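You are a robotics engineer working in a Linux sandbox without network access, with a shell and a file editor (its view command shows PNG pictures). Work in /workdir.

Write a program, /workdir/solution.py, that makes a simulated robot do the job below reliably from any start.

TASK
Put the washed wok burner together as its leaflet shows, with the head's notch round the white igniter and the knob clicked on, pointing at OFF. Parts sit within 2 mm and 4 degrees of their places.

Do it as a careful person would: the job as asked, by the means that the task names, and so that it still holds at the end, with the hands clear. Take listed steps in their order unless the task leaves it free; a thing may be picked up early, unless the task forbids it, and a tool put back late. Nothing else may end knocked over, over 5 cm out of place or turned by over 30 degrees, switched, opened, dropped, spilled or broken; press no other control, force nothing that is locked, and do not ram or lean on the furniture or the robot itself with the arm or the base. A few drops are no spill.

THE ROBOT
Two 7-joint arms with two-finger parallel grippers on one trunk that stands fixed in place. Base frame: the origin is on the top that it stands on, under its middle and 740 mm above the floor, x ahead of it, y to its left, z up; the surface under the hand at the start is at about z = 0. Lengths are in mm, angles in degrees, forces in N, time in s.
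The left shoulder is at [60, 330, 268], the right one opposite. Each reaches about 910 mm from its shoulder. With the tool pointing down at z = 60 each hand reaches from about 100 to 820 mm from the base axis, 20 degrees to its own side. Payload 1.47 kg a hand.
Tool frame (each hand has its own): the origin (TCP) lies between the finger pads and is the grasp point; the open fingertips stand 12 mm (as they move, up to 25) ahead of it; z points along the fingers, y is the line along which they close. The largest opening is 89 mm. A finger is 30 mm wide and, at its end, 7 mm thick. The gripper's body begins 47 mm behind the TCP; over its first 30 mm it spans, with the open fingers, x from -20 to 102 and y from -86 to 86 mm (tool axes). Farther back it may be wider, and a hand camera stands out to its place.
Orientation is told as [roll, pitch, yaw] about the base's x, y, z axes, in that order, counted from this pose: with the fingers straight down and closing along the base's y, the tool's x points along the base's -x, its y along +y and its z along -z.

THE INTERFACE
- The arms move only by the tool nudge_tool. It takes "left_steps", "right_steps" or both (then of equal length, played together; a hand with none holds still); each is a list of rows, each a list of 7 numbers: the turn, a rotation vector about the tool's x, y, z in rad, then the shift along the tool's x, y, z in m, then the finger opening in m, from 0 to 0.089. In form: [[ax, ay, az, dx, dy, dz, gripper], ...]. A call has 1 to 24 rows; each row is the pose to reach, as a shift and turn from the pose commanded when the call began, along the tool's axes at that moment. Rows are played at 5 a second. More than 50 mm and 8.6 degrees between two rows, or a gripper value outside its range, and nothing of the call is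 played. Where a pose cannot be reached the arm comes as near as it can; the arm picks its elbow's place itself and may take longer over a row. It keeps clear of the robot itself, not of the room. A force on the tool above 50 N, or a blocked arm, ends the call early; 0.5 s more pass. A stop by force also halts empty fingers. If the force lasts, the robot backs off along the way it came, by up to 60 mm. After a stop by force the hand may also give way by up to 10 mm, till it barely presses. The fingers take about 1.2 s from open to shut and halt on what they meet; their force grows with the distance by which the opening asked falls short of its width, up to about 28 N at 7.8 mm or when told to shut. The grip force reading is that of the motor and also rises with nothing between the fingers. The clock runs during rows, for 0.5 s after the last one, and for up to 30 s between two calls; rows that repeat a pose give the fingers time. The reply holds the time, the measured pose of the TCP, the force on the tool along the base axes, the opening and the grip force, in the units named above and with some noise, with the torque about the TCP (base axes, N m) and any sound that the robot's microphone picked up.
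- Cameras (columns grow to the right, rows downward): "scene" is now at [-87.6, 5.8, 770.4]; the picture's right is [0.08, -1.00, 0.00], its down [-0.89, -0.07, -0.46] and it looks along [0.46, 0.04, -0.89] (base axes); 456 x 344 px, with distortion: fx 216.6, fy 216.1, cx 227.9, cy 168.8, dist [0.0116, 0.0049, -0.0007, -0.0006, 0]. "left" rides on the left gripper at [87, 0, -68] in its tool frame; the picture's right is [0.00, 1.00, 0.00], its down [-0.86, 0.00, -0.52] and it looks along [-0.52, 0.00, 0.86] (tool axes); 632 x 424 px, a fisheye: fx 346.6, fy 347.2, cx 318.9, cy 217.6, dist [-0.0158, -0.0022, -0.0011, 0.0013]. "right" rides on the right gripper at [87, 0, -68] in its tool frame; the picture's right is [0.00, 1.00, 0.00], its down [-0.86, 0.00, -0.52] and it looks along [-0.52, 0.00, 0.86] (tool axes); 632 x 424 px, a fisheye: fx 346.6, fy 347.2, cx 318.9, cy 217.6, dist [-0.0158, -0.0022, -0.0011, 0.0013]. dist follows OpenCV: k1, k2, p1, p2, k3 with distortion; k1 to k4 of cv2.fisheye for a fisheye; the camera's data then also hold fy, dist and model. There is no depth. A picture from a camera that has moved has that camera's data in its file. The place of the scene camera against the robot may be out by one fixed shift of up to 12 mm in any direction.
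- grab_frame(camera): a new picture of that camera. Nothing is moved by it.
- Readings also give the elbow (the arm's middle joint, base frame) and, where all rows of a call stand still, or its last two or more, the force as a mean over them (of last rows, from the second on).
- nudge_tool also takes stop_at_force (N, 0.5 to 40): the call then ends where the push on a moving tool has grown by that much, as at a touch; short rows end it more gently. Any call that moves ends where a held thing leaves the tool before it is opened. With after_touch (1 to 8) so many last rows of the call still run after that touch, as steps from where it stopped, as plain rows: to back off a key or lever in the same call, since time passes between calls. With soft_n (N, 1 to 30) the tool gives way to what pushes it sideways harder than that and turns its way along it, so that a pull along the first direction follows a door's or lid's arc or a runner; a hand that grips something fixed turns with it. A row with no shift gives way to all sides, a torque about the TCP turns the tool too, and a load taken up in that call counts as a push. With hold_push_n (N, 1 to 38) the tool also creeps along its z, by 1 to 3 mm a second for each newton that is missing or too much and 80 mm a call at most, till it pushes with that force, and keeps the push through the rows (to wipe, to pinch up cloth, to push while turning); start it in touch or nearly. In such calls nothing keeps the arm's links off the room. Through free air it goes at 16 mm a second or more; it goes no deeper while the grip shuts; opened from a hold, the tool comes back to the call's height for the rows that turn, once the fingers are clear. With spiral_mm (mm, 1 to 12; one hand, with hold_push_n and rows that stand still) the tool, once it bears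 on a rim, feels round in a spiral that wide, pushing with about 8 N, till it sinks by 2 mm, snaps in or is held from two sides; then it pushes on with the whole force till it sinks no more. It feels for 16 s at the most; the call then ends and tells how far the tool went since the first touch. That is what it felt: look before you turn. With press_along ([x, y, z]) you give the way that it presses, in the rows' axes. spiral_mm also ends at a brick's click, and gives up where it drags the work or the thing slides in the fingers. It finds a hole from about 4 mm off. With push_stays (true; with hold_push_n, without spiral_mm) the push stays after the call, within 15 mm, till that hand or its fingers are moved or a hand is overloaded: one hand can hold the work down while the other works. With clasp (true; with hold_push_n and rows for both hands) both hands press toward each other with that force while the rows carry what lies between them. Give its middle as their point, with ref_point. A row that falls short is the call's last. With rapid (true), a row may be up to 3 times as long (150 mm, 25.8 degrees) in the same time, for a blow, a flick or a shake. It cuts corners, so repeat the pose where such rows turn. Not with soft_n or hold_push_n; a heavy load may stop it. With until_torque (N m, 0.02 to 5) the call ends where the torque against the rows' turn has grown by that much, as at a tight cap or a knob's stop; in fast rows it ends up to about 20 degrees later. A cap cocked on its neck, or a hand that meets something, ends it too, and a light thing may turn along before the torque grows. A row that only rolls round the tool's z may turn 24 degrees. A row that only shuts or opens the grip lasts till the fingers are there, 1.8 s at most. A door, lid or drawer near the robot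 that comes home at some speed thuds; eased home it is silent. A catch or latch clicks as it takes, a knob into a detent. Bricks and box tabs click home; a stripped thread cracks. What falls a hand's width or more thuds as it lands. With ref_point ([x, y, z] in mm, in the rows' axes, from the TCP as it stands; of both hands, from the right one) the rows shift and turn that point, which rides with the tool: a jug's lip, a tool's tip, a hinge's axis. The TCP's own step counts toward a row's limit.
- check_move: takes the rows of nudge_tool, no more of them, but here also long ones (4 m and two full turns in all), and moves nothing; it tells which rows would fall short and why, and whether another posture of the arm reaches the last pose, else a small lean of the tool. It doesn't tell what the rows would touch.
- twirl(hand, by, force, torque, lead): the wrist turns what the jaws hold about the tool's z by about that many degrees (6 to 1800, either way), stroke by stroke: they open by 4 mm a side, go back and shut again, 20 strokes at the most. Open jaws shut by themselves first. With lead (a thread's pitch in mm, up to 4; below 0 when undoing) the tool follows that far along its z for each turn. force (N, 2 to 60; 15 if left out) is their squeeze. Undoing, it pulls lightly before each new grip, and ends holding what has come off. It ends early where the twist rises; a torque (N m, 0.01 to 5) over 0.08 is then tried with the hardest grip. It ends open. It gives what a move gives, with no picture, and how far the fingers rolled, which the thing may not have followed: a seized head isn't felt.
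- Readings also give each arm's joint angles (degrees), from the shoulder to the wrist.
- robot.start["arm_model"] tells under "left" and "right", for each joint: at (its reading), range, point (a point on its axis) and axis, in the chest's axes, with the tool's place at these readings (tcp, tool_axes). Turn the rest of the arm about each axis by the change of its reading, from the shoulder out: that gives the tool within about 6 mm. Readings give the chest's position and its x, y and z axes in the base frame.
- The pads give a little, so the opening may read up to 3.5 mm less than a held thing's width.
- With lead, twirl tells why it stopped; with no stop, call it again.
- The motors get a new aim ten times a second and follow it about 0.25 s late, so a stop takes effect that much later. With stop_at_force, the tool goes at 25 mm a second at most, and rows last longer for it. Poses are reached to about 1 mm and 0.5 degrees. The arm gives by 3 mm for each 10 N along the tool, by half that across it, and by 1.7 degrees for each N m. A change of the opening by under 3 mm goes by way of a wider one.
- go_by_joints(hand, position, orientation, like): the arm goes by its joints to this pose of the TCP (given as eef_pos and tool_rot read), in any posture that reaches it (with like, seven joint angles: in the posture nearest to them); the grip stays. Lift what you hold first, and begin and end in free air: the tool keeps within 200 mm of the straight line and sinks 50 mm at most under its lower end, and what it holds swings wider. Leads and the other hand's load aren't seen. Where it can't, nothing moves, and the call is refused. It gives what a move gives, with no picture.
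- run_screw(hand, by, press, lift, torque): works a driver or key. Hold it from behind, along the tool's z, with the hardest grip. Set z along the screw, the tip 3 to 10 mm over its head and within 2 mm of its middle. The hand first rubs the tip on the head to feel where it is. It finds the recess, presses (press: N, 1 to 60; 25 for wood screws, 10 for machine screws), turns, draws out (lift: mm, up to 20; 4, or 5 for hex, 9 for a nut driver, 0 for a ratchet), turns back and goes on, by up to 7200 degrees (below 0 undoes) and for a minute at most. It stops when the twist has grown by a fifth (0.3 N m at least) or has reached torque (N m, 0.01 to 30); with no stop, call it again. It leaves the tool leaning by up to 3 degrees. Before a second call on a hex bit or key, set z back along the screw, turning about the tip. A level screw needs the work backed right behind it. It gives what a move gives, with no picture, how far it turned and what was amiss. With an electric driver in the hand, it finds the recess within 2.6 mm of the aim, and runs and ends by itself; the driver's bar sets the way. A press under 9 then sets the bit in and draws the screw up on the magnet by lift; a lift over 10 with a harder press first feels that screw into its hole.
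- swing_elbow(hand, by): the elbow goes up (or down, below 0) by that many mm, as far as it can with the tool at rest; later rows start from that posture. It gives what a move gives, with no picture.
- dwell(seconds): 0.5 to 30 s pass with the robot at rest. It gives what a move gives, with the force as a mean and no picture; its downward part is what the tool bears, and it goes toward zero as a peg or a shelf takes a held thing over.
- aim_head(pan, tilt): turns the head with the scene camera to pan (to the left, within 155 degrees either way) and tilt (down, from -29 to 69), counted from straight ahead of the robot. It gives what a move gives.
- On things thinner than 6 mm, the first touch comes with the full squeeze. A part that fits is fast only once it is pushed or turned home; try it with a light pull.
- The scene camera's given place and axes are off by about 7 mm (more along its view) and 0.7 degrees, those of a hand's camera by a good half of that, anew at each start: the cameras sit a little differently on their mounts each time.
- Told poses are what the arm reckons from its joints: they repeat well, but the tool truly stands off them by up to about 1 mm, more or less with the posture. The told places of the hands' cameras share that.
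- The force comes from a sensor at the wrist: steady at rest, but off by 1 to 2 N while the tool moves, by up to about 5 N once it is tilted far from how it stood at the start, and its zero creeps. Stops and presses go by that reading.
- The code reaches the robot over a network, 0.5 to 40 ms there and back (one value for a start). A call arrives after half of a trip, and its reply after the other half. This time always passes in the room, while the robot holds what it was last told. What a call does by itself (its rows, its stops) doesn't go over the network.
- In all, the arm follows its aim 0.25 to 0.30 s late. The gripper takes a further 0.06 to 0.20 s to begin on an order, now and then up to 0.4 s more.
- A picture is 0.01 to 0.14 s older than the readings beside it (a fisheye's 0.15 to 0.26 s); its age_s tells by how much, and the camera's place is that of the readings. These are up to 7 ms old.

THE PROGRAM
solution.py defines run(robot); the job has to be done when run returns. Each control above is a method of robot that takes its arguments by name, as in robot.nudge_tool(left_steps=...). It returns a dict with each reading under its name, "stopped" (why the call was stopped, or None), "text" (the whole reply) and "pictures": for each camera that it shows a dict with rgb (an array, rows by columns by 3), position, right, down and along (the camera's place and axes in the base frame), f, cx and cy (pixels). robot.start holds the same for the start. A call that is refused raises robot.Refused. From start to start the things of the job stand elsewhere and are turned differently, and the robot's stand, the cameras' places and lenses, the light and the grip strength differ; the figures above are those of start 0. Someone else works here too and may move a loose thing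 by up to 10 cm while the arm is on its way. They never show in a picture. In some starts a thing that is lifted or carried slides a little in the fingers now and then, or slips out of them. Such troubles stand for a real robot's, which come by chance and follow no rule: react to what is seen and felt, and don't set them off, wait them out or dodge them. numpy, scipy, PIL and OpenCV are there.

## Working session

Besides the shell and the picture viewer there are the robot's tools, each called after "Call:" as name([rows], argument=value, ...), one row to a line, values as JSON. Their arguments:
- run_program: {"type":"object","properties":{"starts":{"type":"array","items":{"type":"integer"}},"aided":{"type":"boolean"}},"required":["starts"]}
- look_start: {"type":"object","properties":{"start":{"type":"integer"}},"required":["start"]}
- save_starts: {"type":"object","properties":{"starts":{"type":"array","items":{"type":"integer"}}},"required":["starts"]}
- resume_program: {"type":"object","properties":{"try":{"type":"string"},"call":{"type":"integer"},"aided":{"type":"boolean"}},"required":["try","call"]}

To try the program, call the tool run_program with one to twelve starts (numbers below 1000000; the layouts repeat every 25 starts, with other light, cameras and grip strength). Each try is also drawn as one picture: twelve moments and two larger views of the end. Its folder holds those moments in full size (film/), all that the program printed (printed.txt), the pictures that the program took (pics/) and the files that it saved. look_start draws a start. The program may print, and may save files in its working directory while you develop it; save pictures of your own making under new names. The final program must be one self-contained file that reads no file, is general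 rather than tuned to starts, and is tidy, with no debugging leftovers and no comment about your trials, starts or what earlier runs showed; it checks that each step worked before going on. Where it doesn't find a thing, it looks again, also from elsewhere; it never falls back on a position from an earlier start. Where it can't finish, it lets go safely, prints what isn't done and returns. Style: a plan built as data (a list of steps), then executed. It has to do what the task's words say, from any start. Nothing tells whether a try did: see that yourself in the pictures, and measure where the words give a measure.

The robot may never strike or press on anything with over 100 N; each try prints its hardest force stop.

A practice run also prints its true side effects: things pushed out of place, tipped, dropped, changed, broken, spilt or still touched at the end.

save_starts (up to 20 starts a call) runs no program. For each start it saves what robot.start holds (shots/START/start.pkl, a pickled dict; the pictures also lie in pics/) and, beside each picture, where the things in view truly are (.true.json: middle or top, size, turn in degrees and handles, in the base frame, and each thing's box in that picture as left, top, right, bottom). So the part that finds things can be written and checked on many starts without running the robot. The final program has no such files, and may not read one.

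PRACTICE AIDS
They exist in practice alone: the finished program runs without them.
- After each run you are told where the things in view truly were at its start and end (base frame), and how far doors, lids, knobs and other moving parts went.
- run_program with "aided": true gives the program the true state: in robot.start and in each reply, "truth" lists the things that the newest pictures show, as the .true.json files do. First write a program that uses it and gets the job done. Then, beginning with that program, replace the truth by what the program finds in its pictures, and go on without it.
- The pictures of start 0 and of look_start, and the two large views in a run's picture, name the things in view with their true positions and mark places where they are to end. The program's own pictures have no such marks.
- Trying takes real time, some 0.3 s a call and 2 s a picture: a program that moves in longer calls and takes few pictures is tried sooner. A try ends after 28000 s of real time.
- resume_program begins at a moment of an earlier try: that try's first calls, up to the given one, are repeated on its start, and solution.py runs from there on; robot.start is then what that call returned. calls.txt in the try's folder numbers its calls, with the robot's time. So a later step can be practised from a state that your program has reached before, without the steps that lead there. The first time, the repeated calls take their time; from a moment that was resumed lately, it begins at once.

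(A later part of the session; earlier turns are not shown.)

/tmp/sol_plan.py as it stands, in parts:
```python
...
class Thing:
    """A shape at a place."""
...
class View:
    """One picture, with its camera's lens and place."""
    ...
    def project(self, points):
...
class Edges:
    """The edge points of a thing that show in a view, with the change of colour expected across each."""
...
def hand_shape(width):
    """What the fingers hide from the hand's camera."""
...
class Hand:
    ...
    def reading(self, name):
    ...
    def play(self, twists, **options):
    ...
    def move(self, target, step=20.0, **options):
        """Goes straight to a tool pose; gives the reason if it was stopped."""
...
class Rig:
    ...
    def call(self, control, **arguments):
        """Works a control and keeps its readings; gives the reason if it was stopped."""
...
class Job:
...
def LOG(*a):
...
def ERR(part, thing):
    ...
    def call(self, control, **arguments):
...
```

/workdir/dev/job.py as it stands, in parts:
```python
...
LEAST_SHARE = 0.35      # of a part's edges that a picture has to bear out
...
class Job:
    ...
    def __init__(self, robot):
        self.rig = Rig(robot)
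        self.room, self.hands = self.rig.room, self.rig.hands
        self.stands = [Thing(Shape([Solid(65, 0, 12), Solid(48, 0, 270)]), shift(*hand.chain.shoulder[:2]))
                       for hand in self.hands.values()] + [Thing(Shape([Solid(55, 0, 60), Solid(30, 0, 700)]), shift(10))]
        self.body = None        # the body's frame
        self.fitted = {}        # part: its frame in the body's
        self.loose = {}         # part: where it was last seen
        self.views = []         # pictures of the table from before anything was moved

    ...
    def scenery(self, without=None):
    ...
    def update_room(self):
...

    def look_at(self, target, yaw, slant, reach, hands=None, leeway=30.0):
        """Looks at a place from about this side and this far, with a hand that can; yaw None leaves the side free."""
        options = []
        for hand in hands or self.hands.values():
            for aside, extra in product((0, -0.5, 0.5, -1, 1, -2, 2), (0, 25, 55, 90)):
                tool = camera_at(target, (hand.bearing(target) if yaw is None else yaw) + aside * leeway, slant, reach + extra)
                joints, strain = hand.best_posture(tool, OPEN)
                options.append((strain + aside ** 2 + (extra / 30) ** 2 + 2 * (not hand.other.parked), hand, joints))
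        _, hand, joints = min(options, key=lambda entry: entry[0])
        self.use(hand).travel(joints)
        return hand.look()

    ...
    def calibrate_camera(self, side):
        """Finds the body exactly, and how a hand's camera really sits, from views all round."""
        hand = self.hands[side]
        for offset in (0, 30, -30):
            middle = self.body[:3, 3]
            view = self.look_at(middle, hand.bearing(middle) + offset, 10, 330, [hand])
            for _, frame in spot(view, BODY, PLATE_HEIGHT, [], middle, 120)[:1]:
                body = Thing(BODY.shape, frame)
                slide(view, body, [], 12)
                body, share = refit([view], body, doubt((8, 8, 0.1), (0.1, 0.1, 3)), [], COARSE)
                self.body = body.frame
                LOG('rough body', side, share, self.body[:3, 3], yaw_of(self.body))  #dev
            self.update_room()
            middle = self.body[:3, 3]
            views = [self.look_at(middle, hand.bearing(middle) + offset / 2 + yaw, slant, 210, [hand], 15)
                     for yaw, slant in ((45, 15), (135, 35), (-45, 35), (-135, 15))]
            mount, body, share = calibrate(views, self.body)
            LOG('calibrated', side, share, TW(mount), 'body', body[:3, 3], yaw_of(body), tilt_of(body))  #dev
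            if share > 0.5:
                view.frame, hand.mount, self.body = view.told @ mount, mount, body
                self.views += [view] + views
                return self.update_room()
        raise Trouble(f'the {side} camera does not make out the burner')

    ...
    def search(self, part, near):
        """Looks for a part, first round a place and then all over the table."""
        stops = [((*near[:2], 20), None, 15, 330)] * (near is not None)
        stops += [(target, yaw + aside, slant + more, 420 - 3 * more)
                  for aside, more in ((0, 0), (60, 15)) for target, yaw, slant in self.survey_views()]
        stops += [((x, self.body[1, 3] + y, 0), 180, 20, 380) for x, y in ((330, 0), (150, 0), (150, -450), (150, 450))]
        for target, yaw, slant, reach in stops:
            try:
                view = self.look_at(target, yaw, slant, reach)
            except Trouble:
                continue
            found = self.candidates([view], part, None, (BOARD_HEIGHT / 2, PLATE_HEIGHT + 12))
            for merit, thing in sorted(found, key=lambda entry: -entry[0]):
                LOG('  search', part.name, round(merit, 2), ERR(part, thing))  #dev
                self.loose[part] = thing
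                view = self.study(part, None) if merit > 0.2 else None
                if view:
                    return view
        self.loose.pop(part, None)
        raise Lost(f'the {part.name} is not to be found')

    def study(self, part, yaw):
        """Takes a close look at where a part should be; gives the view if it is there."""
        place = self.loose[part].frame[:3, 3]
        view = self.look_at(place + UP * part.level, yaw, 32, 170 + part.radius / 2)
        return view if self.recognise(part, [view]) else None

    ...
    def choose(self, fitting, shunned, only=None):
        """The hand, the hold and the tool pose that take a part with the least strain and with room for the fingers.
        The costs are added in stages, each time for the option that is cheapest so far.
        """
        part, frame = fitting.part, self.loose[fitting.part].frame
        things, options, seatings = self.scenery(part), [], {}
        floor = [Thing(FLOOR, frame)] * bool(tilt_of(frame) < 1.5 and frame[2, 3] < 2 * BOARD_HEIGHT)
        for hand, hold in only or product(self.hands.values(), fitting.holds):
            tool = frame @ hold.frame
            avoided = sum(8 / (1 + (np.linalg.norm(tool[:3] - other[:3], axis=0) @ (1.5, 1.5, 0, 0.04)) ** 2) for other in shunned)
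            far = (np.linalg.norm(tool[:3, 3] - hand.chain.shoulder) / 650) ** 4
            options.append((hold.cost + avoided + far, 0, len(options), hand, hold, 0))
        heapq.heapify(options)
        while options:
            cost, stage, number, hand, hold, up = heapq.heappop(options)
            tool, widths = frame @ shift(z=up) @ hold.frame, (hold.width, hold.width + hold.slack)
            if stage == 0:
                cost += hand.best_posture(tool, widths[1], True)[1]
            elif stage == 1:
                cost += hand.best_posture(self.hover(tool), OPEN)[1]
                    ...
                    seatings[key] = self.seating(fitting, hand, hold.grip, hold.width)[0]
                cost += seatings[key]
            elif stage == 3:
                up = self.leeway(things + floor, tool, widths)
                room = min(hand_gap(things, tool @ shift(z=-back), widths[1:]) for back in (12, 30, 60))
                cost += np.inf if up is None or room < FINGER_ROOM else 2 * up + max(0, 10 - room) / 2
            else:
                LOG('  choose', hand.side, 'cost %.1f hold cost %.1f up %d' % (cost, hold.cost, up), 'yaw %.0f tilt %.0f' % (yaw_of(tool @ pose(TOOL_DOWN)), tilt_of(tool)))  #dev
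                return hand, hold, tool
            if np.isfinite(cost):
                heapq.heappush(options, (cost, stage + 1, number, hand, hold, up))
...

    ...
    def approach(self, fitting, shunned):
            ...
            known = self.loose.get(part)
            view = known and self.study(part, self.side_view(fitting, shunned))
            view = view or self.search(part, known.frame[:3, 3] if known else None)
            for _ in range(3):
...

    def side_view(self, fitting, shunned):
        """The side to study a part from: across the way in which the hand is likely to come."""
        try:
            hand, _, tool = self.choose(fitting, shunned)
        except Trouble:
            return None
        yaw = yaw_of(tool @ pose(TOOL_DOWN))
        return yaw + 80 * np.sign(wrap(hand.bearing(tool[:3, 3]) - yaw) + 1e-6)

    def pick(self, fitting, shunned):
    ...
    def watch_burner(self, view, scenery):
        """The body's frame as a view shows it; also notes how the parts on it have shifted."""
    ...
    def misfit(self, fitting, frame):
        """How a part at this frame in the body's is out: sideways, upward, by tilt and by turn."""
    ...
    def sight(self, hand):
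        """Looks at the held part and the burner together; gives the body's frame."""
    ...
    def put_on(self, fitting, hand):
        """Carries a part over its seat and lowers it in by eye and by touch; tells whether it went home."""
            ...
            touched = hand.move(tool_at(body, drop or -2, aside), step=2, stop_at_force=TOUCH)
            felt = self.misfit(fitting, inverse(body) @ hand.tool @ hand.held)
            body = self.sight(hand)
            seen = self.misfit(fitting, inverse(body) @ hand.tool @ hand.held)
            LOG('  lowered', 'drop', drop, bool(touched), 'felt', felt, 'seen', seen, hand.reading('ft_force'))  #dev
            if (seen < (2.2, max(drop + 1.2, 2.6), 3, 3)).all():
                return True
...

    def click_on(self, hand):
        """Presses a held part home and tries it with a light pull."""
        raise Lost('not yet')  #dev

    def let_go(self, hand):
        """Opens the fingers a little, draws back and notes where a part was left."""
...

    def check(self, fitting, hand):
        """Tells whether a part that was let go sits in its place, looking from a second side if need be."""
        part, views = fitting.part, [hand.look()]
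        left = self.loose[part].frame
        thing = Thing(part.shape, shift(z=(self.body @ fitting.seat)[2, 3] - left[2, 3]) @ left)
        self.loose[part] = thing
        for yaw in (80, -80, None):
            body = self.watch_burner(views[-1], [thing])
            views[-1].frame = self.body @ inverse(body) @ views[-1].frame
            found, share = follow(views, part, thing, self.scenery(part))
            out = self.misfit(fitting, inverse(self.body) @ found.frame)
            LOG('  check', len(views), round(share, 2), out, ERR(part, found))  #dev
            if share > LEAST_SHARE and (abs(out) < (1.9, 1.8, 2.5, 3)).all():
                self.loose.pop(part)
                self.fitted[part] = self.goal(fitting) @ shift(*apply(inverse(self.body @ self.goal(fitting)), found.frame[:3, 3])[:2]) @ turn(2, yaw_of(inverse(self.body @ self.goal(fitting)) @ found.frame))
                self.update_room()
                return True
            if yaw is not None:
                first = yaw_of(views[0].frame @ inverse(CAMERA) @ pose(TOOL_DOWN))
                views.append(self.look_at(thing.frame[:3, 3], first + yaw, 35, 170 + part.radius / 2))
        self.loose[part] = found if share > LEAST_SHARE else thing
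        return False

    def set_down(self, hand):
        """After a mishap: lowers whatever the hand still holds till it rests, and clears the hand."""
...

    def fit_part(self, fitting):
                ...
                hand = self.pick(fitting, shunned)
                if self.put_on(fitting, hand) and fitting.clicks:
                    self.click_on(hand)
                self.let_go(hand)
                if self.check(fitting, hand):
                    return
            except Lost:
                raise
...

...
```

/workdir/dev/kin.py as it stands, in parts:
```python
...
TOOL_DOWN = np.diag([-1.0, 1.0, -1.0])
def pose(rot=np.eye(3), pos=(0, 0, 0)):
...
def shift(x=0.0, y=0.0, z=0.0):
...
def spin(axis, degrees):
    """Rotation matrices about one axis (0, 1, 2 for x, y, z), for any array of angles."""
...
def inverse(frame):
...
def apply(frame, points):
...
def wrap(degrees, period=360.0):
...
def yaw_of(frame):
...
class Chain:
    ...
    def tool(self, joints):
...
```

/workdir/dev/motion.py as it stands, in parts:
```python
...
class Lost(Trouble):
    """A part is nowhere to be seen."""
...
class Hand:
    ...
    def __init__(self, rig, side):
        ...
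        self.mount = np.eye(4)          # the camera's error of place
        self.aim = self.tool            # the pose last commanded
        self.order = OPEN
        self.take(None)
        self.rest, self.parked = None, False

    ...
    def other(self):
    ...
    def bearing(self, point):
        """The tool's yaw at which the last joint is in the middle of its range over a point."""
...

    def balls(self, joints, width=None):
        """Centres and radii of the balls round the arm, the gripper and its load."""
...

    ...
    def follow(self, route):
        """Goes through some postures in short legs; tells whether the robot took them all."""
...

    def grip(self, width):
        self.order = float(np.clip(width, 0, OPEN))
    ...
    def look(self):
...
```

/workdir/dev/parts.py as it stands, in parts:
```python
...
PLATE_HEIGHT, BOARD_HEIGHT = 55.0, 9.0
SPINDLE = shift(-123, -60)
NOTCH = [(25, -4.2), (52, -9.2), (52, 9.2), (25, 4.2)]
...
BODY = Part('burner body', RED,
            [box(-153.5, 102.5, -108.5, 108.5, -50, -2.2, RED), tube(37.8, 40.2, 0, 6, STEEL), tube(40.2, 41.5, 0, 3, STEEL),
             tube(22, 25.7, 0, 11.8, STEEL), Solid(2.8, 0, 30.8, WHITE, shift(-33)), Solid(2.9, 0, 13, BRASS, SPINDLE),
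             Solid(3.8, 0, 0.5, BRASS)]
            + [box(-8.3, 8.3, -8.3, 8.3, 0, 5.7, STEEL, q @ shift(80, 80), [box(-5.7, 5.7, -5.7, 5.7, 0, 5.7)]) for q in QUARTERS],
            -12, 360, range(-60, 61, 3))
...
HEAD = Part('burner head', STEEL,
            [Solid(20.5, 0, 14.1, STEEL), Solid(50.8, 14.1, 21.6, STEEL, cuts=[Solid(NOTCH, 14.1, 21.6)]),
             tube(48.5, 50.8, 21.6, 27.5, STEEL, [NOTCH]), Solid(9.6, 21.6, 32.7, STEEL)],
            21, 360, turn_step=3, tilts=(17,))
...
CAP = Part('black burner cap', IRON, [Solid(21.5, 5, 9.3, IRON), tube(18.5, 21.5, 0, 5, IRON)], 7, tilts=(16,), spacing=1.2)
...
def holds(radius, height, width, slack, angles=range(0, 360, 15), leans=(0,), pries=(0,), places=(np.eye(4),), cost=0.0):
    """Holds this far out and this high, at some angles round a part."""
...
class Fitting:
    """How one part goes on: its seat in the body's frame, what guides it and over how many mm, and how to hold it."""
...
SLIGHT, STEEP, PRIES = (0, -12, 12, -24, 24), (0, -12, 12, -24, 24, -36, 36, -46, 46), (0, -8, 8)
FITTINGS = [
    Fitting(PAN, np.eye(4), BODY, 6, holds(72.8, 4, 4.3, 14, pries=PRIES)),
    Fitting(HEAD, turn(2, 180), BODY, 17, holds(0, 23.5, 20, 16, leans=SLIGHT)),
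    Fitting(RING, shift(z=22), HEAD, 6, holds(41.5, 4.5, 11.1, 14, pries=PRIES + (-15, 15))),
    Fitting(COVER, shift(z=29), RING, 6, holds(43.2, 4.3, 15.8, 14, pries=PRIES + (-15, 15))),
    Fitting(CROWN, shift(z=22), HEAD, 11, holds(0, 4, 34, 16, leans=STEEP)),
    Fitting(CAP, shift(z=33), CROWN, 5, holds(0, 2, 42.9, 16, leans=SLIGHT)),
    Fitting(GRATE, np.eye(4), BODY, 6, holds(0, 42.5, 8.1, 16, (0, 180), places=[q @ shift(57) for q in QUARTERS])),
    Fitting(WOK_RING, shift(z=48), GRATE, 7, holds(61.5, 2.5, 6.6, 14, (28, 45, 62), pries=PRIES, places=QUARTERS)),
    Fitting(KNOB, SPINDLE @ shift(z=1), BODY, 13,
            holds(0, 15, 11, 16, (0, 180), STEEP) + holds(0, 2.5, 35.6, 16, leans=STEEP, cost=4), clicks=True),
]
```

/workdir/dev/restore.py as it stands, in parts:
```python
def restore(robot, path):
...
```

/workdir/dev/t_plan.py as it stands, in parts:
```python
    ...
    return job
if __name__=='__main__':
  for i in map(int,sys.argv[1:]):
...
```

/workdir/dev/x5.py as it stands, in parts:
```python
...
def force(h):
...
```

```bash
cd /workdir; cut -c1-330 runs/011_start6/printed.txt | head -16 | sed 's/left_tool_rot.*//'; python3 - <<'E'
import re
for l in open('/workdir/runs/011_start6/printed.txt'):
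    if ' spiral ' in l or ' push ' in l: print(l[-600:])
E
cat runs/011_start6/calls.txt | sed -n 328,345p
```

```text
[331 p1]   held 0.6 change [-0.2  -0.74  0.03  0.66 -0.45  0.02] at [239.3 -21.1  83.1] t0.7 y2.0 | ERR [-0.8 -0.3  0.1] yaw -1.0 true tilt 1
[331 p1]   burner [0.8  0.25 0.   0.   0.   0.   0.   0.63 0.36] [ 1.28  0.36 -0.56 -0.02 -0.04  0.1 ] [[-0.4, -0.3], [-0.1, -0.2], [0.2, -0.1], [0.1, 0.7], [0.2, 0.1], [0.5, 0.6], [-0.4, -0.1], [0.5, 0.1]]
[333 p1] EXTRA {'heard': 'snap'}
[333 p1] touch [0.97 2.22 0.18 0.15] [ 0.1 -5.8 -3. ] 11.9 | time_s: 470.0 left_eef_pos: [240.8, -19.5, 98.2] 
[334 p1] STOPPED nudge_tool stopped in row 2 (left hand): it sank and bears again, or is held from two sides; the commanded pose is now the measured one
[334 p1] EXTRA {'the left tool went since the first touch': [-0.3, 0.0, -0.1]}
[334 p1] spiral [1.06 2.12 0.21 0.05] [-1.2 -1.9  0.3] 11.9 | time_s: 477.8 left_eef_pos: [240.5, -19.5, 98.1] 
[336 p2]   held 0.68 change [-0.01 -0.26  0.34  0.16  0.24  0.11] at [239.9 -20.3  57.8] t0.1 y2.1 | ERR [-1.1 -0.3  0.8] yaw 0.1 true tilt 0
[336 p2]   burner [0.78 0.37 0.   0.   0.   0.   0.   0.74 0.  ] [ 0.96  0.2  -0.09  0.06  0.01  0.08] [[-0.5, -0.3], [-0.1, -0.2], [0.2, -0.1], [0.1, 0.7], [0.2, 0.1], [0.5, 0.6], [-0.6, -0.3], [0.5, 0.1]]
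[336 p2] after [0.79 1.98 0.06 0.08] [-0.8 -1.  -0.1] 11.9 | time_s: 478.8 left_eef_pos: [240.5, -19.6, 98.1] 
[337 p2] push [0.8  1.98 0.05 0.08] [-5.1  7.6 18.5] 11.9 | time_s: 480.9 left_eef_pos: [240.5, -19.7, 98.1] 
[339 p2] pull 0 [0.8  1.98 0.05 0.08] [-4.6  6.6 16.2] 11.9 | time_s: 482.7 left_eef_pos: [240.5, -19.7, 98.1] 
[341 p2] pull 1 [0.8  1.98 0.05 0.08] [-3.9  5.5 13.8] 11.9 | time_s: 484.6 left_eef_pos: [240.5, -19.7, 98.1] 
[343 p2] pull 2 [0.72 1.98 0.05 0.08] [-3.2  4.3 11.6] 11.9 | time_s: 486.5 left_eef_pos: [240.6, -19.7, 98.1] 
[345 p2] pull 3 [0.72 1.98 0.05 0.08] [-2.7  3.2  9.1] 11.9 | time_s: 488.4 left_eef_pos: [240.6, -19.7, 98.1] 
[347 p2] pull 4 [0.78 1.98 0.13 0.08] [-2.1  2.3  7.2] 11.9 | time_s: 490.3 left_eef_pos: [240.6, -19.7, 98.1] 
[334 p1] spiral [1.06 2.12 0.21 0.05] [-1.2 -1.9  0.3] 11.9 | time_s: 477.8 left_eef_pos: [240.5, -19.5, 98.1] left_tool_rot: [-0.5, -0.5, 2.5] left_ft_force: [-1.2, -1.9, 0.3] left_mean force: [-0.58, -1.05, 8.04] left_ft_torque: [0.13, -0.14, -0.02] left_grip_width: 11.9 left_grip_force: 27.9 left_joint angles: [63.9, -2.4, -1.1, 143.8, -0.5, 38.0, -114.4] left_elbow: [79.0, 294.0, 563.1] right_eef_pos: [330.3, -330.0, 468.1] right_tool_rot: [0.1, -0.1, -179.8] right_ft_force

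[337 p2] push [0.8  1.98 0.05 0.08] [-5.1  7.6 18.5] 11.9 | time_s: 480.9 left_eef_pos: [240.5, -19.7, 98.1] left_tool_rot: [-0.4, -0.5, 2.5] left_ft_force: [-5.1, 7.6, 18.5] left_mean force: [-4.95, 7.27, 17.61] left_ft_torque: [0.34, -0.04, -0.02] left_grip_width: 11.9 left_grip_force: 27.7 left_joint angles: [63.8, -2.3, -1.0, 143.6, -0.5, 38.2, -114.3] left_elbow: [79.0, 294.0, 563.1] right_eef_pos: [330.3, -330.0, 468.2] right_tool_rot: [0.2, 0.0, -179.8] right_ft_force:

328 464.6 s dwell
329 464.6 s grab_frame
330 465.7 s dwell
331 465.7 s grab_frame
332 467.6 s nudge_tool
333 470.0 s nudge_tool
334 477.8 s nudge_tool
335 478.8 s dwell
336 478.8 s grab_frame
337 480.9 s nudge_tool
338 481.6 s nudge_tool
339 482.7 s dwell
340 483.5 s nudge_tool
341 484.6 s dwell
342 485.4 s nudge_tool
343 486.5 s dwell
344 487.3 s nudge_tool
345 488.4 s dwell
```

```bash
cd /workdir; cat > dev/x7.py <<'E'
def run(robot):
    job = restore(robot, '/workdir/runs/010_start6/p067.pkl'); hand = job.hands['left']; fitting = FITTINGS[-1]
    def state(tag):
        LOG(tag, job.misfit(fitting, inverse(body) @ hand.tool @ hand.held), hand.reading('ft_force'), hand.width, job.rig.reply['time_s'])
    body = job.sight(hand)
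    def tool_at(h, aside=(0, 0)): return body @ shift(*aside, h) @ fitting.seat @ inverse(hand.held)
    hand.move(tool_at(16, (1.5, -1.0)), step=5)
    hand.move(tool_at(-2, (1.5, -1.0)), step=2, stop_at_force=4); state('touch')
    hand.play([np.zeros(6)] * 2, hold_push_n=10, spiral_mm=4, press_along=list(hand.tool[2, :3] * -1)); state('spiral')
    hand.aim = hand.tool
    body = job.sight(hand); state('after')
    print(hand.move(shift(z=4) @ hand.aim, step=1, stop_at_force=3)); state('light pull')
    for k in range(8):
        hand.move(shift(z=1) @ hand.aim); job.rig.call('dwell', seconds=0.6); state('pull %d' % k)
        if hand.reading('ft_force')[2] < -16: break
    body = job.sight(hand); state('end')
E
python3 dev/build.py dev restore x7
```

```text
(no output)
```

Call:
resume_program(try="010_start6", call=329, aided=true)

```text
start 6: the program ran to its end; ended at 494 s after 26 calls; force stops 0; side effects: wb knob is still touched; picture: runs/012_start6/film.png
truly, at the start (base frame, mm): wok burner body middle [344.0, 44.0, 44.0], turned -88.0 degrees; drip pan middle [362.0, -201.0, 17.0], turned 101.0 degrees; burner head middle [202.0, -149.0, 26.0], turned 91.0 degrees; large brass flame ring middle [198.0, 513.0, 16.0], turned 109.0 degrees; black ring cover middle [227.0, 375.0, 14.0], turned 80.0 degrees; small brass flame crown middle [148.0, 170.0, 8.0], turned 27.0 degrees; small black burner cap middle [386.0, 225.0, 14.0], turned -173.0 degrees; square iron grate middle [489.0, 436.0, 32.0], turned 46.0 degrees; iron wok ring middle [318.0, -454.0, 24.0], turned -110.0 degrees; gas knob middle [219.0, -315.0, 23.0], turned 49.0 degrees; wok burner leaflet middle [640.0, 52.0, 133.0], turned -89.0 degrees; grate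 board middle [340.0, 365.0, 5.0], turned -97.0 degrees; burner board middle [338.0, -292.0, 5.0], turned -94.0 degrees
truly, at the end (base frame, mm): wok burner body middle [344.0, 44.0, 44.0], turned -88.0 degrees; drip pan middle [361.0, 44.0, 63.0], turned 58.0 degrees; burner head middle [361.0, 44.0, 72.0], turned -90.0 degrees; large brass flame ring middle [362.0, 45.0, 84.0], turned 114.0 degrees; black ring cover middle [362.0, 46.0, 89.0], turned 99.0 degrees; small black burner cap middle [361.0, 45.0, 92.0], turned -141.0 degrees; square iron grate middle [361.0, 45.0, 83.0], turned 2.0 degrees; iron wok ring middle [362.0, 45.0, 118.0], turned 3.0 degrees; gas knob middle [241.0, -19.0, 79.0], turned -88.0 degrees; burner board middle [338.0, -292.0, 5.0], turned -94.0 degrees; wok burner leaflet middle [640.0, 52.0, 133.0], turned -89.0 degrees; grate board middle [340.0, 365.0, 5.0], turned -97.0 degrees
[331 p1]   held 0.58 change [-0.7  -1.03  0.05  0.69 -0.33 -0.  ] at [239.  -21.3  83. ] t0.7 y1.9 | ERR [-1.1 -0.4 -0. ] yaw -1.1 true tilt 1
[331 p1]   burner [0.81 0.23 0.   0.   0.   0.   0.   0.62 0.34] [ 0.98  0.22 -0.62 -0.02 -0.03  0.08] [[-0.4, -0.3], [-0.1, -0.2], [0.2, -0.1], [0.1, 0.7], [0.2, 0.1], [0.5, 0.6], [-0.4, -0.1], [0.4, 0.1]]
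[333 p1] touch [ 1.43 14.29  0.26  0.06] [-0.5 -0.3 -0.3] 11.9 468.6
[334 p1] STOPPED nudge_tool stopped in row 2 (left hand): it sank and bears again, or is held from two sides; the commanded pose is now the measured one
[334 p1] EXTRA {'the left tool went since the first touch': [-2.8, 0.8, -12.0], 'heard': 'snap'}
[334 p1] spiral [1.25 2.   0.59 0.26] [-1.1 -1.4  0.2] 11.9 473.7
[336 p2]   held 0.67 change [ 0.17  0.16  0.34  0.22 -0.14  0.05] at [239.7 -20.2  57.7] t0.4 y1.8 | ERR [-1.2 -0.2  0.7] yaw -0.2 true tilt 0
[336 p2]   burner [0.79 0.55 0.   0.   0.   0.   0.   0.72 0.  ] [ 0.98  0.42 -0.32  0.04  0.02  0.12] [[-0.4, -0.2], [-0.1, -0.2], [0.2, -0.1], [0.1, 0.7], [0.2, 0.1], [0.5, 0.6], [-0.6, -0.4], [0.4, 0.1]]
[336 p2] after [1.02 2.01 0.35 0.26] [-0.9 -1.2 -0.1] 11.9 474.7
stopped in row 3 (left hand): the force on the tool changed by as much as was asked; the commanded pose now lies on the row's line, as far along as the tool got
[337 p2] light pull [1.02 2.01 0.35 0.26] [-1.  -0.8 -0.4] 11.9 476.2
[339 p2] pull 0 [1.12 2.11 0.35 0.26] [-0.7 -1.7 -3.2] 11.9 478.1
[341 p2] pull 1 [1.1  2.11 0.29 0.26] [-0.4 -1.7 -6.4] 11.9 480.0
[342 p2] EXTRA {'heard': 'pop'}
[343 p2] pull 2 [1.07 4.51 0.42 0.16] [-0.6 -2.  -0.4] 11.9 482.7
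[345 p2] pull 3 [0.96 6.11 0.35 0.16] [-0.6 -0.9 -0.4] 11.9 485.4
[347 p2] pull 4 [0.97 7.31 0.35 0.16] [-0.6 -0.6 -0.8] 11.9 487.2
[349 p2] pull 5 [0.88 7.81 0.35 0.16] [-0.5 -0.6 -0.5] 11.9 489.1
[351 p2] pull 6 [0.97 8.81 0.35 0.16] [-0.4 -0.7 -0.6] 11.9 491.0
[353 p2] pull 7 [1.17 9.81 0.35 0.16] [-0.5 -0.6 -0.3] 11.9 492.9
[355 p3]   held 0.64 change [ 0.1   0.17  0.31 -0.03 -0.15 -0.04] at [239.7 -19.5  65.8] t0.3 y1.8 | ERR [-1.2 -0.5  0.8] yaw -0.2 true tilt 0
[355 p3]   burner [0.81 0.47 0.   0.   0.   0.   0.   0.78 0.  ] [ 1.06  0.46 -0.13  0.04 -0.01  0.04] [[-0.6, -0.2], [-0.1, -0.2], [0.2, -0.1], [0.1, 0.7], [0.2, 0.1], [0.5, 0.6], [-0.6, -0.4], [0.4, 0.1]]
[355 p3] end [ 0.96 10.    0.3   0.12] [-0.4 -0.7 -0.3] 11.9 493.9
```

```bash
cd /workdir; cut -c1-250 runs/012_start6/printed.txt
```

```text
[331 p1]   held 0.58 change [-0.7  -1.03  0.05  0.69 -0.33 -0.  ] at [239.  -21.3  83. ] t0.7 y1.9 | ERR [-1.1 -0.4 -0. ] yaw -1.1 true tilt 1
[331 p1]   burner [0.81 0.23 0.   0.   0.   0.   0.   0.62 0.34] [ 0.98  0.22 -0.62 -0.02 -0.03  0.08] [[-0.4, -0.3], [-0.1, -0.2], [0.2, -0.1], [0.1, 0.7], [0.2, 0.1], [0.5, 0.6], [-0.4, -0.1], [0.4, 0.1]]
[333 p1] touch [ 1.43 14.29  0.26  0.06] [-0.5 -0.3 -0.3] 11.9 468.6
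[334 p1] STOPPED nudge_tool stopped in row 2 (left hand): it sank and bears again, or is held from two sides; the commanded pose is now the measured one
[334 p1] EXTRA {'the left tool went since the first touch': [-2.8, 0.8, -12.0], 'heard': 'snap'}
[334 p1] spiral [1.25 2.   0.59 0.26] [-1.1 -1.4  0.2] 11.9 473.7
[336 p2]   held 0.67 change [ 0.17  0.16  0.34  0.22 -0.14  0.05] at [239.7 -20.2  57.7] t0.4 y1.8 | ERR [-1.2 -0.2  0.7] yaw -0.2 true tilt 0
[336 p2]   burner [0.79 0.55 0.   0.   0.   0.   0.   0.72 0.  ] [ 0.98  0.42 -0.32  0.04  0.02  0.12] [[-0.4, -0.2], [-0.1, -0.2], [0.2, -0.1], [0.1, 0.7], [0.2, 0.1], [0.5, 0.6], [-0.6, -0.4], [0.4, 0.1]]
[336 p2] after [1.02 2.01 0.35 0.26] [-0.9 -1.2 -0.1] 11.9 474.7
stopped in row 3 (left hand): the force on the tool changed by as much as was asked; the commanded pose now lies on the row's line, as far along as the tool got
[337 p2] light pull [1.02 2.01 0.35 0.26] [-1.  -0.8 -0.4] 11.9 476.2
[339 p2] pull 0 [1.12 2.11 0.35 0.26] [-0.7 -1.7 -3.2] 11.9 478.1
[341 p2] pull 1 [1.1  2.11 0.29 0.26] [-0.4 -1.7 -6.4] 11.9 480.0
[342 p2] EXTRA {'heard': 'pop'}
[343 p2] pull 2 [1.07 4.51 0.42 0.16] [-0.6 -2.  -0.4] 11.9 482.7
[345 p2] pull 3 [0.96 6.11 0.35 0.16] [-0.6 -0.9 -0.4] 11.9 485.4
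[347 p2] pull 4 [0.97 7.31 0.35 0.16] [-0.6 -0.6 -0.8] 11.9 487.2
[349 p2] pull 5 [0.88 7.81 0.35 0.16] [-0.5 -0.6 -0.5] 11.9 489.1
[351 p2] pull 6 [0.97 8.81 0.35 0.16] [-0.4 -0.7 -0.6] 11.9 491.0
[353 p2] pull 7 [1.17 9.81 0.35 0.16] [-0.5 -0.6 -0.3] 11.9 492.9
[355 p3]   held 0.64 change [ 0.1   0.17  0.31 -0.03 -0.15 -0.04] at [239.7 -19.5  65.8] t0.3 y1.8 | ERR [-1.2 -0.5  0.8] yaw -0.2 true tilt 0
[355 p3]   burner [0.81 0.47 0.   0.   0.   0.   0.   0.78 0.  ] [ 1.06  0.46 -0.13  0.04 -0.01  0.04] [[-0.6, -0.2], [-0.1, -0.2], [0.2, -0.1], [0.1, 0.7], [0.2, 0.1], [0.5, 0.6], [-0.6, -0.4], [0.4, 0.1]]
[355 p3] end [ 0.96 10.    0.3   0.12] [-0.4 -0.7 -0.3] 11.9 493.9
```

```bash
cd /workdir; cat > dev/show.py <<'E'
"""python3 dev/show.py run n n n ... : pictures of a try with the model's edges (green: fitted parts, cyan: held, yellow: loose)"""
import sys,os,pickle
os.system('python3 /workdir/dev/build.py dev /tmp/sol_show.py'); sys.path.insert(0,'/tmp')
import sol_show as S
from sol_show import *
P={f.part.name:f.part for f in FITTINGS}
def load(run,n):
    r=pickle.load(open(f'/workdir/runs/{run}/p{int(n):03d}.pkl','rb')); st=r['state']; side=list(r['pictures'])[0]
    v=View(r['pictures'][side],st['mount']); v.side=side; v.st=st; v.reply=r['reply']; v.truth={t['name']:t for t in r.get('truth') or [] if 'size' in t}
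    v.tool=pose(Rotation.from_euler('xyz',v.reply[side+'_tool_rot'],degrees=True).as_matrix()@TOOL_DOWN,v.reply[side+'_eef_pos'])
    v.hand=[Thing(hand_shape(v.reply[side+'_grip_width']),v.tool)]; v.raw=r['pictures'][side]['rgb']; v.n=n
    v.assembly=[Thing(BODY.shape,st['body'])]+[Thing(P[k].shape,st['body']@f) for k,f in st['fitted'].items()]
    v.loose={P[k]:Thing(P[k].shape,f) for k,f in st['loose'].items()}
    v.part=P.get(st['part']); v.held=v.part and Thing(v.part.shape,v.tool@st['held'])
    return v
def draw(v,groups,scenery=None,sc=1.0):
    im=(255*(v.raw[...,::-1]/255)**0.75).astype(np.uint8); im=cv2.resize(im,None,fx=sc,fy=sc,interpolation=cv2.INTER_CUBIC)
    every=scenery or [t for ts,_ in groups for t in ts]
    for ts,col in groups:
        for t in ts:
            e=Edges(v,t,every)
            for p in np.round((v.project(apply(t.frame,e.local))+.5)*sc-.5).astype(int):
                if 0<=p[1]<im.shape[0] and 0<=p[0]<im.shape[1]: im[p[1],p[0]]=col
    im=np.ascontiguousarray(im[::-1,::-1]); cv2.putText(im,str(v.n),(5,18),0,0.6,(0,255,255),1); return im
def tile(ims,cols=3,out='/tmp/m.png'):
    while len(ims)%cols: ims.append(ims[0]*0)
    cv2.imwrite(out,np.vstack([np.hstack(ims[i:i+cols]) for i in range(0,len(ims),cols)]))
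if __name__=='__main__':
    a=[x for x in sys.argv[2:] if x.isdigit()]; ims=[]
    for n in a:
        v=load(sys.argv[1],n)
        ims.append(draw(v,[] if 'raw' in sys.argv else [(v.assembly,(0,255,0)),([v.held] if v.part else [],(255,255,0)),(list(v.loose.values()),(0,255,255))]))
    tile(ims,min(3,len(ims)))
E
python3 dev/show.py 010_start6 21 22 23 24 25 26
```

```text
(no output)
```

View /tmp/m.png

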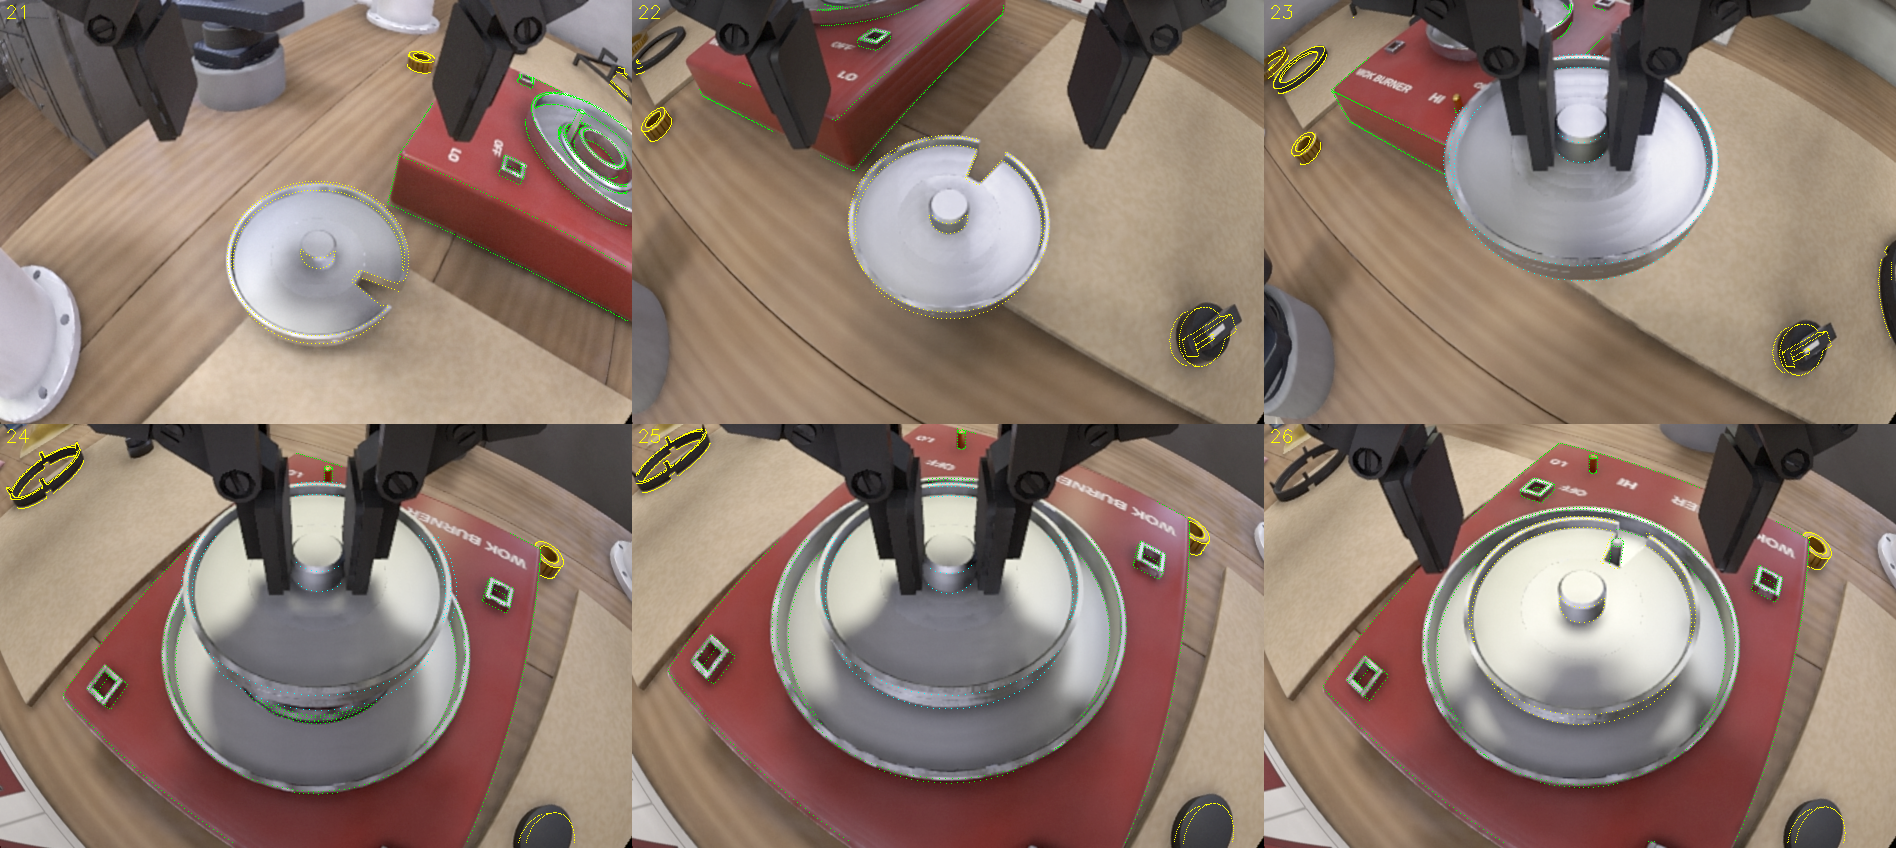

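```bash
cd /workdir; python3 - <<'E'
def sub(f,a,b,n=1):
    s=open(f).read(); assert a in s,(f,a); open(f,'w').write(s.replace(a,b,n))
sub('dev/parts.py','SPINDLE = shift(-123, -60)','SPINDLE = shift(-123.6, -60.1)')
sub('dev/parts.py','holds(0, 23.5, 20, 16, leans=SLIGHT)),','''
            holds(0, 23.5, 20, 16, range(135, 226, 9), SLIGHT) + holds(0, 23.5, 20, 16, range(-120, 121, 15), SLIGHT, cost=12)),''')
sub('dev/parts.py','BODY, 17, \n','BODY, 17,    # held, if it can be, with the notch toward the camera\n')
sub('dev/parts.py','Fitting(CAP, shift(z=33)','Fitting(CAP, shift(z=31.3)')
sub('dev/parts.py','SPINDLE @ shift(z=1), BODY, 13','SPINDLE @ shift(z=2.4), BODY, 12')
sub('dev/parts.py','(0, 15, 11, 16,','(0, 15, 11.9, 16,')
sub('dev/job.py','''                options.append((strain + aside ** 2 + (extra / 30) ** 2 + 2 * (not hand.other.parked), hand, joints))
''','''                options.append((strain + hand.stretch(tool) + aside ** 2 + (extra / 30) ** 2 + (not hand.other.parked), hand, joints))
''')
sub('dev/job.py','''            far = (np.linalg.norm(tool[:3, 3] - hand.chain.shoulder) / 650) ** 4
            options.append((hold.cost + avoided + far, 0,''','''            options.append((hold.cost + avoided + hand.stretch(tool), 0,''')
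sub('dev/motion.py','''    def balls(self, joints, width=None):''','''    def stretch(self, tool):
        """A cost for reaching far."""
        return (np.linalg.norm(tool[:3, 3] - self.chain.shoulder) / 600) ** 4

    def balls(self, joints, width=None):''')
sub('dev/motion.py','''    def grip(self, width):''','''    def press(self, force, **options):
        """Pushes straight down with a force."""
        self.play([np.zeros(6)] * 4, hold_push_n=force, press_along=(-self.tool[2, :3]).tolist(), **options)
        self.aim = self.tool

    def grip(self, width):''')
sub('dev/job.py','''            felt = self.misfit(fitting, inverse(body) @ hand.tool @ hand.held)
''','''            LOG('  felt', self.misfit(fitting, inverse(body) @ hand.tool @ hand.held))  #dev
            if fitting.clicks and self.click_on(hand, apply(inverse(tool_at(body, 0)), hand.tool[:3, 3])):
                return True
''')
sub('dev/job.py',"'felt', felt, ","")
sub('dev/job.py',"if (seen < (2.2, max(drop + 1.2, 2.6), 3, 3)).all():","if not fitting.clicks and (seen < (2.2, max(drop + 1.2, 2.6), 3, 3)).all():")
sub('dev/job.py','''    def click_on(self, hand):
        """Presses a held part home and tries it with a light pull."""
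        raise Lost('not yet')  #dev
''','''    def click_on(self, hand, short):
        """Feels a held part onto its pin and presses it home; tells whether it then withstands a light pull."""
        if np.linalg.norm(short) > 3 or self.rig.reply.get('heard') != 'snap':
            hand.press(12, spiral_mm=4)
        fast = hand.move(shift(z=4) @ hand.aim, step=0.4, stop_at_force=2)
        LOG('  click', short, bool(fast), hand.reading('ft_force'))  #dev
        return bool(fast) and self.rig.reply.get('heard') != 'pop'
''')
sub('dev/job.py','''                if self.put_on(fitting, hand) and fitting.clicks:
                    self.click_on(hand)
                self.let_go(hand)
                if self.check(fitting, hand):
                    return
''','''                home = self.put_on(fitting, hand)
                self.let_go(hand)
                if (home or not fitting.clicks) and self.check(fitting, hand):
                    return
''')
s=open('dev/job.py').read(); i=s.index('    def check(self'); j=s.index('    def set_down(')
s=s[:i]+'''    def check(self, fitting, hand):
        """Tells whether a part that was let go sits in its place, looking from more sides if need be."""
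        part, views, goal = fitting.part, [hand.look()], self.body @ self.goal(fitting)
        left, facing = self.loose[part].frame, yaw_of(hand.tool @ pose(TOOL_DOWN))
        self.loose[part] = thing = Thing(part.shape, shift(z=goal[2, 3] - left[2, 3]) @ left)
        for aside in (0, 110, -110):
            if aside:
                views.append(self.look_at(goal[:3, 3], facing + aside, 30, 170 + part.radius / 2))
            body = self.watch_burner(views[-1], [thing])
            views[-1].frame = self.body @ inverse(body) @ views[-1].frame
            found, share = follow(views, part, thing, self.scenery(part))
            out = self.misfit(fitting, inverse(self.body) @ found.frame)
            LOG('  check', len(views), round(share, 2), out, ERR(part, found))  #dev
            if share > LEAST_SHARE and (abs(out) < (1.9, 1.8, 2.5, 2.8)).all() and (aside or part is not HEAD):
                self.fitted[part] = pose(spin(2, yaw_of(inverse(self.body) @ found.frame)),
                                         (*apply(inverse(self.body), found.frame[:3, 3])[:2], fitting.seat[2, 3]))
                del self.loose[part]
                self.update_room()
                return True
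        self.loose[part] = found if share > LEAST_SHARE else thing
        return False

'''+s[j:]
open('dev/job.py','w').write(s)
sub('dev/job.py','''            view = known and self.study(part, self.side_view(fitting, shunned))
''','''            view = known and self.study(part, *self.side_view(fitting, shunned))
''')
sub('dev/job.py','''        """The side to study a part from: across the way in which the hand is likely to come."""
        try:
            hand, _, tool = self.choose(fitting, shunned)
        except Trouble:
            return None
        yaw = yaw_of(tool @ pose(TOOL_DOWN))
        return yaw + 80 * np.sign(wrap(hand.bearing(tool[:3, 3]) - yaw) + 1e-6)
''','''        """The side to study a part from, across the way in which a hand is likely to come, and that hand."""
        try:
            hand, _, tool = self.choose(fitting, shunned)
        except Trouble:
            return None, None
        yaw = yaw_of(tool @ pose(TOOL_DOWN))
        return yaw + np.copysign(80, wrap(hand.bearing(tool[:3, 3]) - yaw)), hand
''')
sub('dev/job.py','''    def study(self, part, yaw):''','''    def study(self, part, yaw=None, favourite=None):''')
sub('dev/job.py','self.study(part, None)','self.study(part)')
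sub('dev/job.py','yaw, 32, 170 + part.radius / 2)','yaw, 32, 170 + part.radius / 2, favourite)')
sub('dev/job.py','''    def look_at(self, target, yaw, slant, reach, hands=None, leeway=30.0):''','''    def look_at(self, target, yaw, slant, reach, favourite=None, only=False, leeway=30.0):''')
sub('dev/job.py','for hand in hands or self.hands.values():','for hand in [favourite] if only else self.hands.values():')
sub('dev/job.py','''                options.append((strain + hand.stretch(tool) + aside ** 2 + (extra / 30) ** 2 + (not hand.other.parked), hand, joints))
''','''                change = 3 * (hand is not favourite) if favourite else not hand.other.parked
                options.append((strain + hand.stretch(tool) + aside ** 2 + (extra / 30) ** 2 + change, hand, joints))
''')
sub('dev/job.py','10, 330, [hand])','10, 330, hand, True)')
sub('dev/job.py','slant, 210, [hand], 15)','slant, 210, hand, True, 15)')
# the hold of the last choice is preferred, so that the study view stays across it
sub('dev/job.py','''            options.append((hold.cost + avoided + hand.stretch(tool), 0,''','''            avoided += 0.3 * np.linalg.norm(tool[:3, 0] - hand.last_choice[:3, 0])
            options.append((hold.cost + avoided + hand.stretch(tool), 0,''')
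sub('dev/job.py','''                return hand, hold, tool
''','''                hand.last_choice = tool
                return hand, hold, tool
''')
sub('dev/motion.py','''        self.aim = self.tool            # the pose last commanded
''','''        self.aim = self.tool            # the pose last commanded
        self.last_choice = self.tool    # the hold last planned, which the next plan keeps to if nothing speaks against it
''')
E
python3 dev/build.py dev; python3 dev/t_plan.py 0 1 2 14 17
```

```text
0 pan:r c0 s0.1 seat0.0 d0 0.1s | head:l(FAR) c3 s0.3 seat0.6 d0 0.3s | ring:l c0 s0.0 seat5.0 d3 0.8s | cover:r(FAR) c0 s0.4 seat4.4 d3 0.9s | crown:l c3 s0.5 seat0.9 d0 0.4s | cap:l c0 s0.1 seat1.4 d0 0.5s | grate:l c0 s0.0 seat0.6 d0 0.1s | ring:r c0 s0.0 seat0.6 d0 0.3s | knob:l(FAR) c3 s0.8 seat2.5 d0 0.1s
1 pan:r c0 s0.0 seat0.0 d0 0.1s | head:l(FAR) c0 s0.0 seat0.4 d0 0.1s | ring:l c0 s0.1 seat4.9 d3 0.9s | cover:r(FAR) c4 s1.9 seat4.4 d3 0.9s | crown:l c0 s0.0 seat0.5 d0 0.3s | cap:l c0 s1.4 seat1.4 d0 0.5s | grate:l c0 s0.0 seat0.6 d0 0.1s | ring:r c0 s0.1 seat0.5 d0 0.3s | knob:l(FAR) c0 s0.0 seat0.0 d0 0.0s
2 pan:r c0 s0.0 seat0.0 d0 0.2s | head:r c6 s2.5 seat2.0 d0 0.2s | ring:r(FAR) c0 s0.0 seat4.9 d3 1.2s | cover:r(FAR) c0 s0.1 seat4.4 d3 0.9s | crown:l c0 s0.0 seat0.6 d0 0.3s | cap:l c0 s0.5 seat1.7 d0 0.6s | grate:l c0 s0.0 seat0.6 d0 0.0s | ring:r c0 s0.3 seat0.7 d0 0.3s | knob:r c7 s2.7 seat0.0 d0 0.1s
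14 pan:r c0 s0.0 seat0.0 d0 0.2s | head:l(FAR) c3 s1.0 seat1.6 d0 0.2s | ring:l c4 s3.2 seat4.9 d3 0.6s | cover:r(FAR) c0 s0.1 seat4.4 d3 0.9s | crown:r(FAR) c9 s0.9 seat1.1 d0 0.5s | cap:l c0 s0.0 seat1.4 d0 0.5s | grate:l c0 s0.0 seat0.8 d0 0.1s | ring:r c0 s0.2 seat0.5 d0 0.4s | knob:r c0 s1.5 seat0.8 d0 0.0s
17 pan:r c0 s0.0 seat0.0 d0 0.1s | head:l(FAR) c0 s0.0 seat0.3 d0 0.1s | ring:l c0 s0.0 seat5.0 d3 1.2s | cover:r(FAR) c0 s2.0 seat4.4 d3 0.8s | crown:l c0 s1.4 seat0.5 d0 1.2s | cap:l c0 s0.0 seat1.5 d0 0.5s | grate:l c0 s0.0 seat0.6 d0 0.1s | ring:r c0 s0.0 seat0.5 d0 0.3s | knob:r c0 s2.1 seat0.1 d0 0.0s
```

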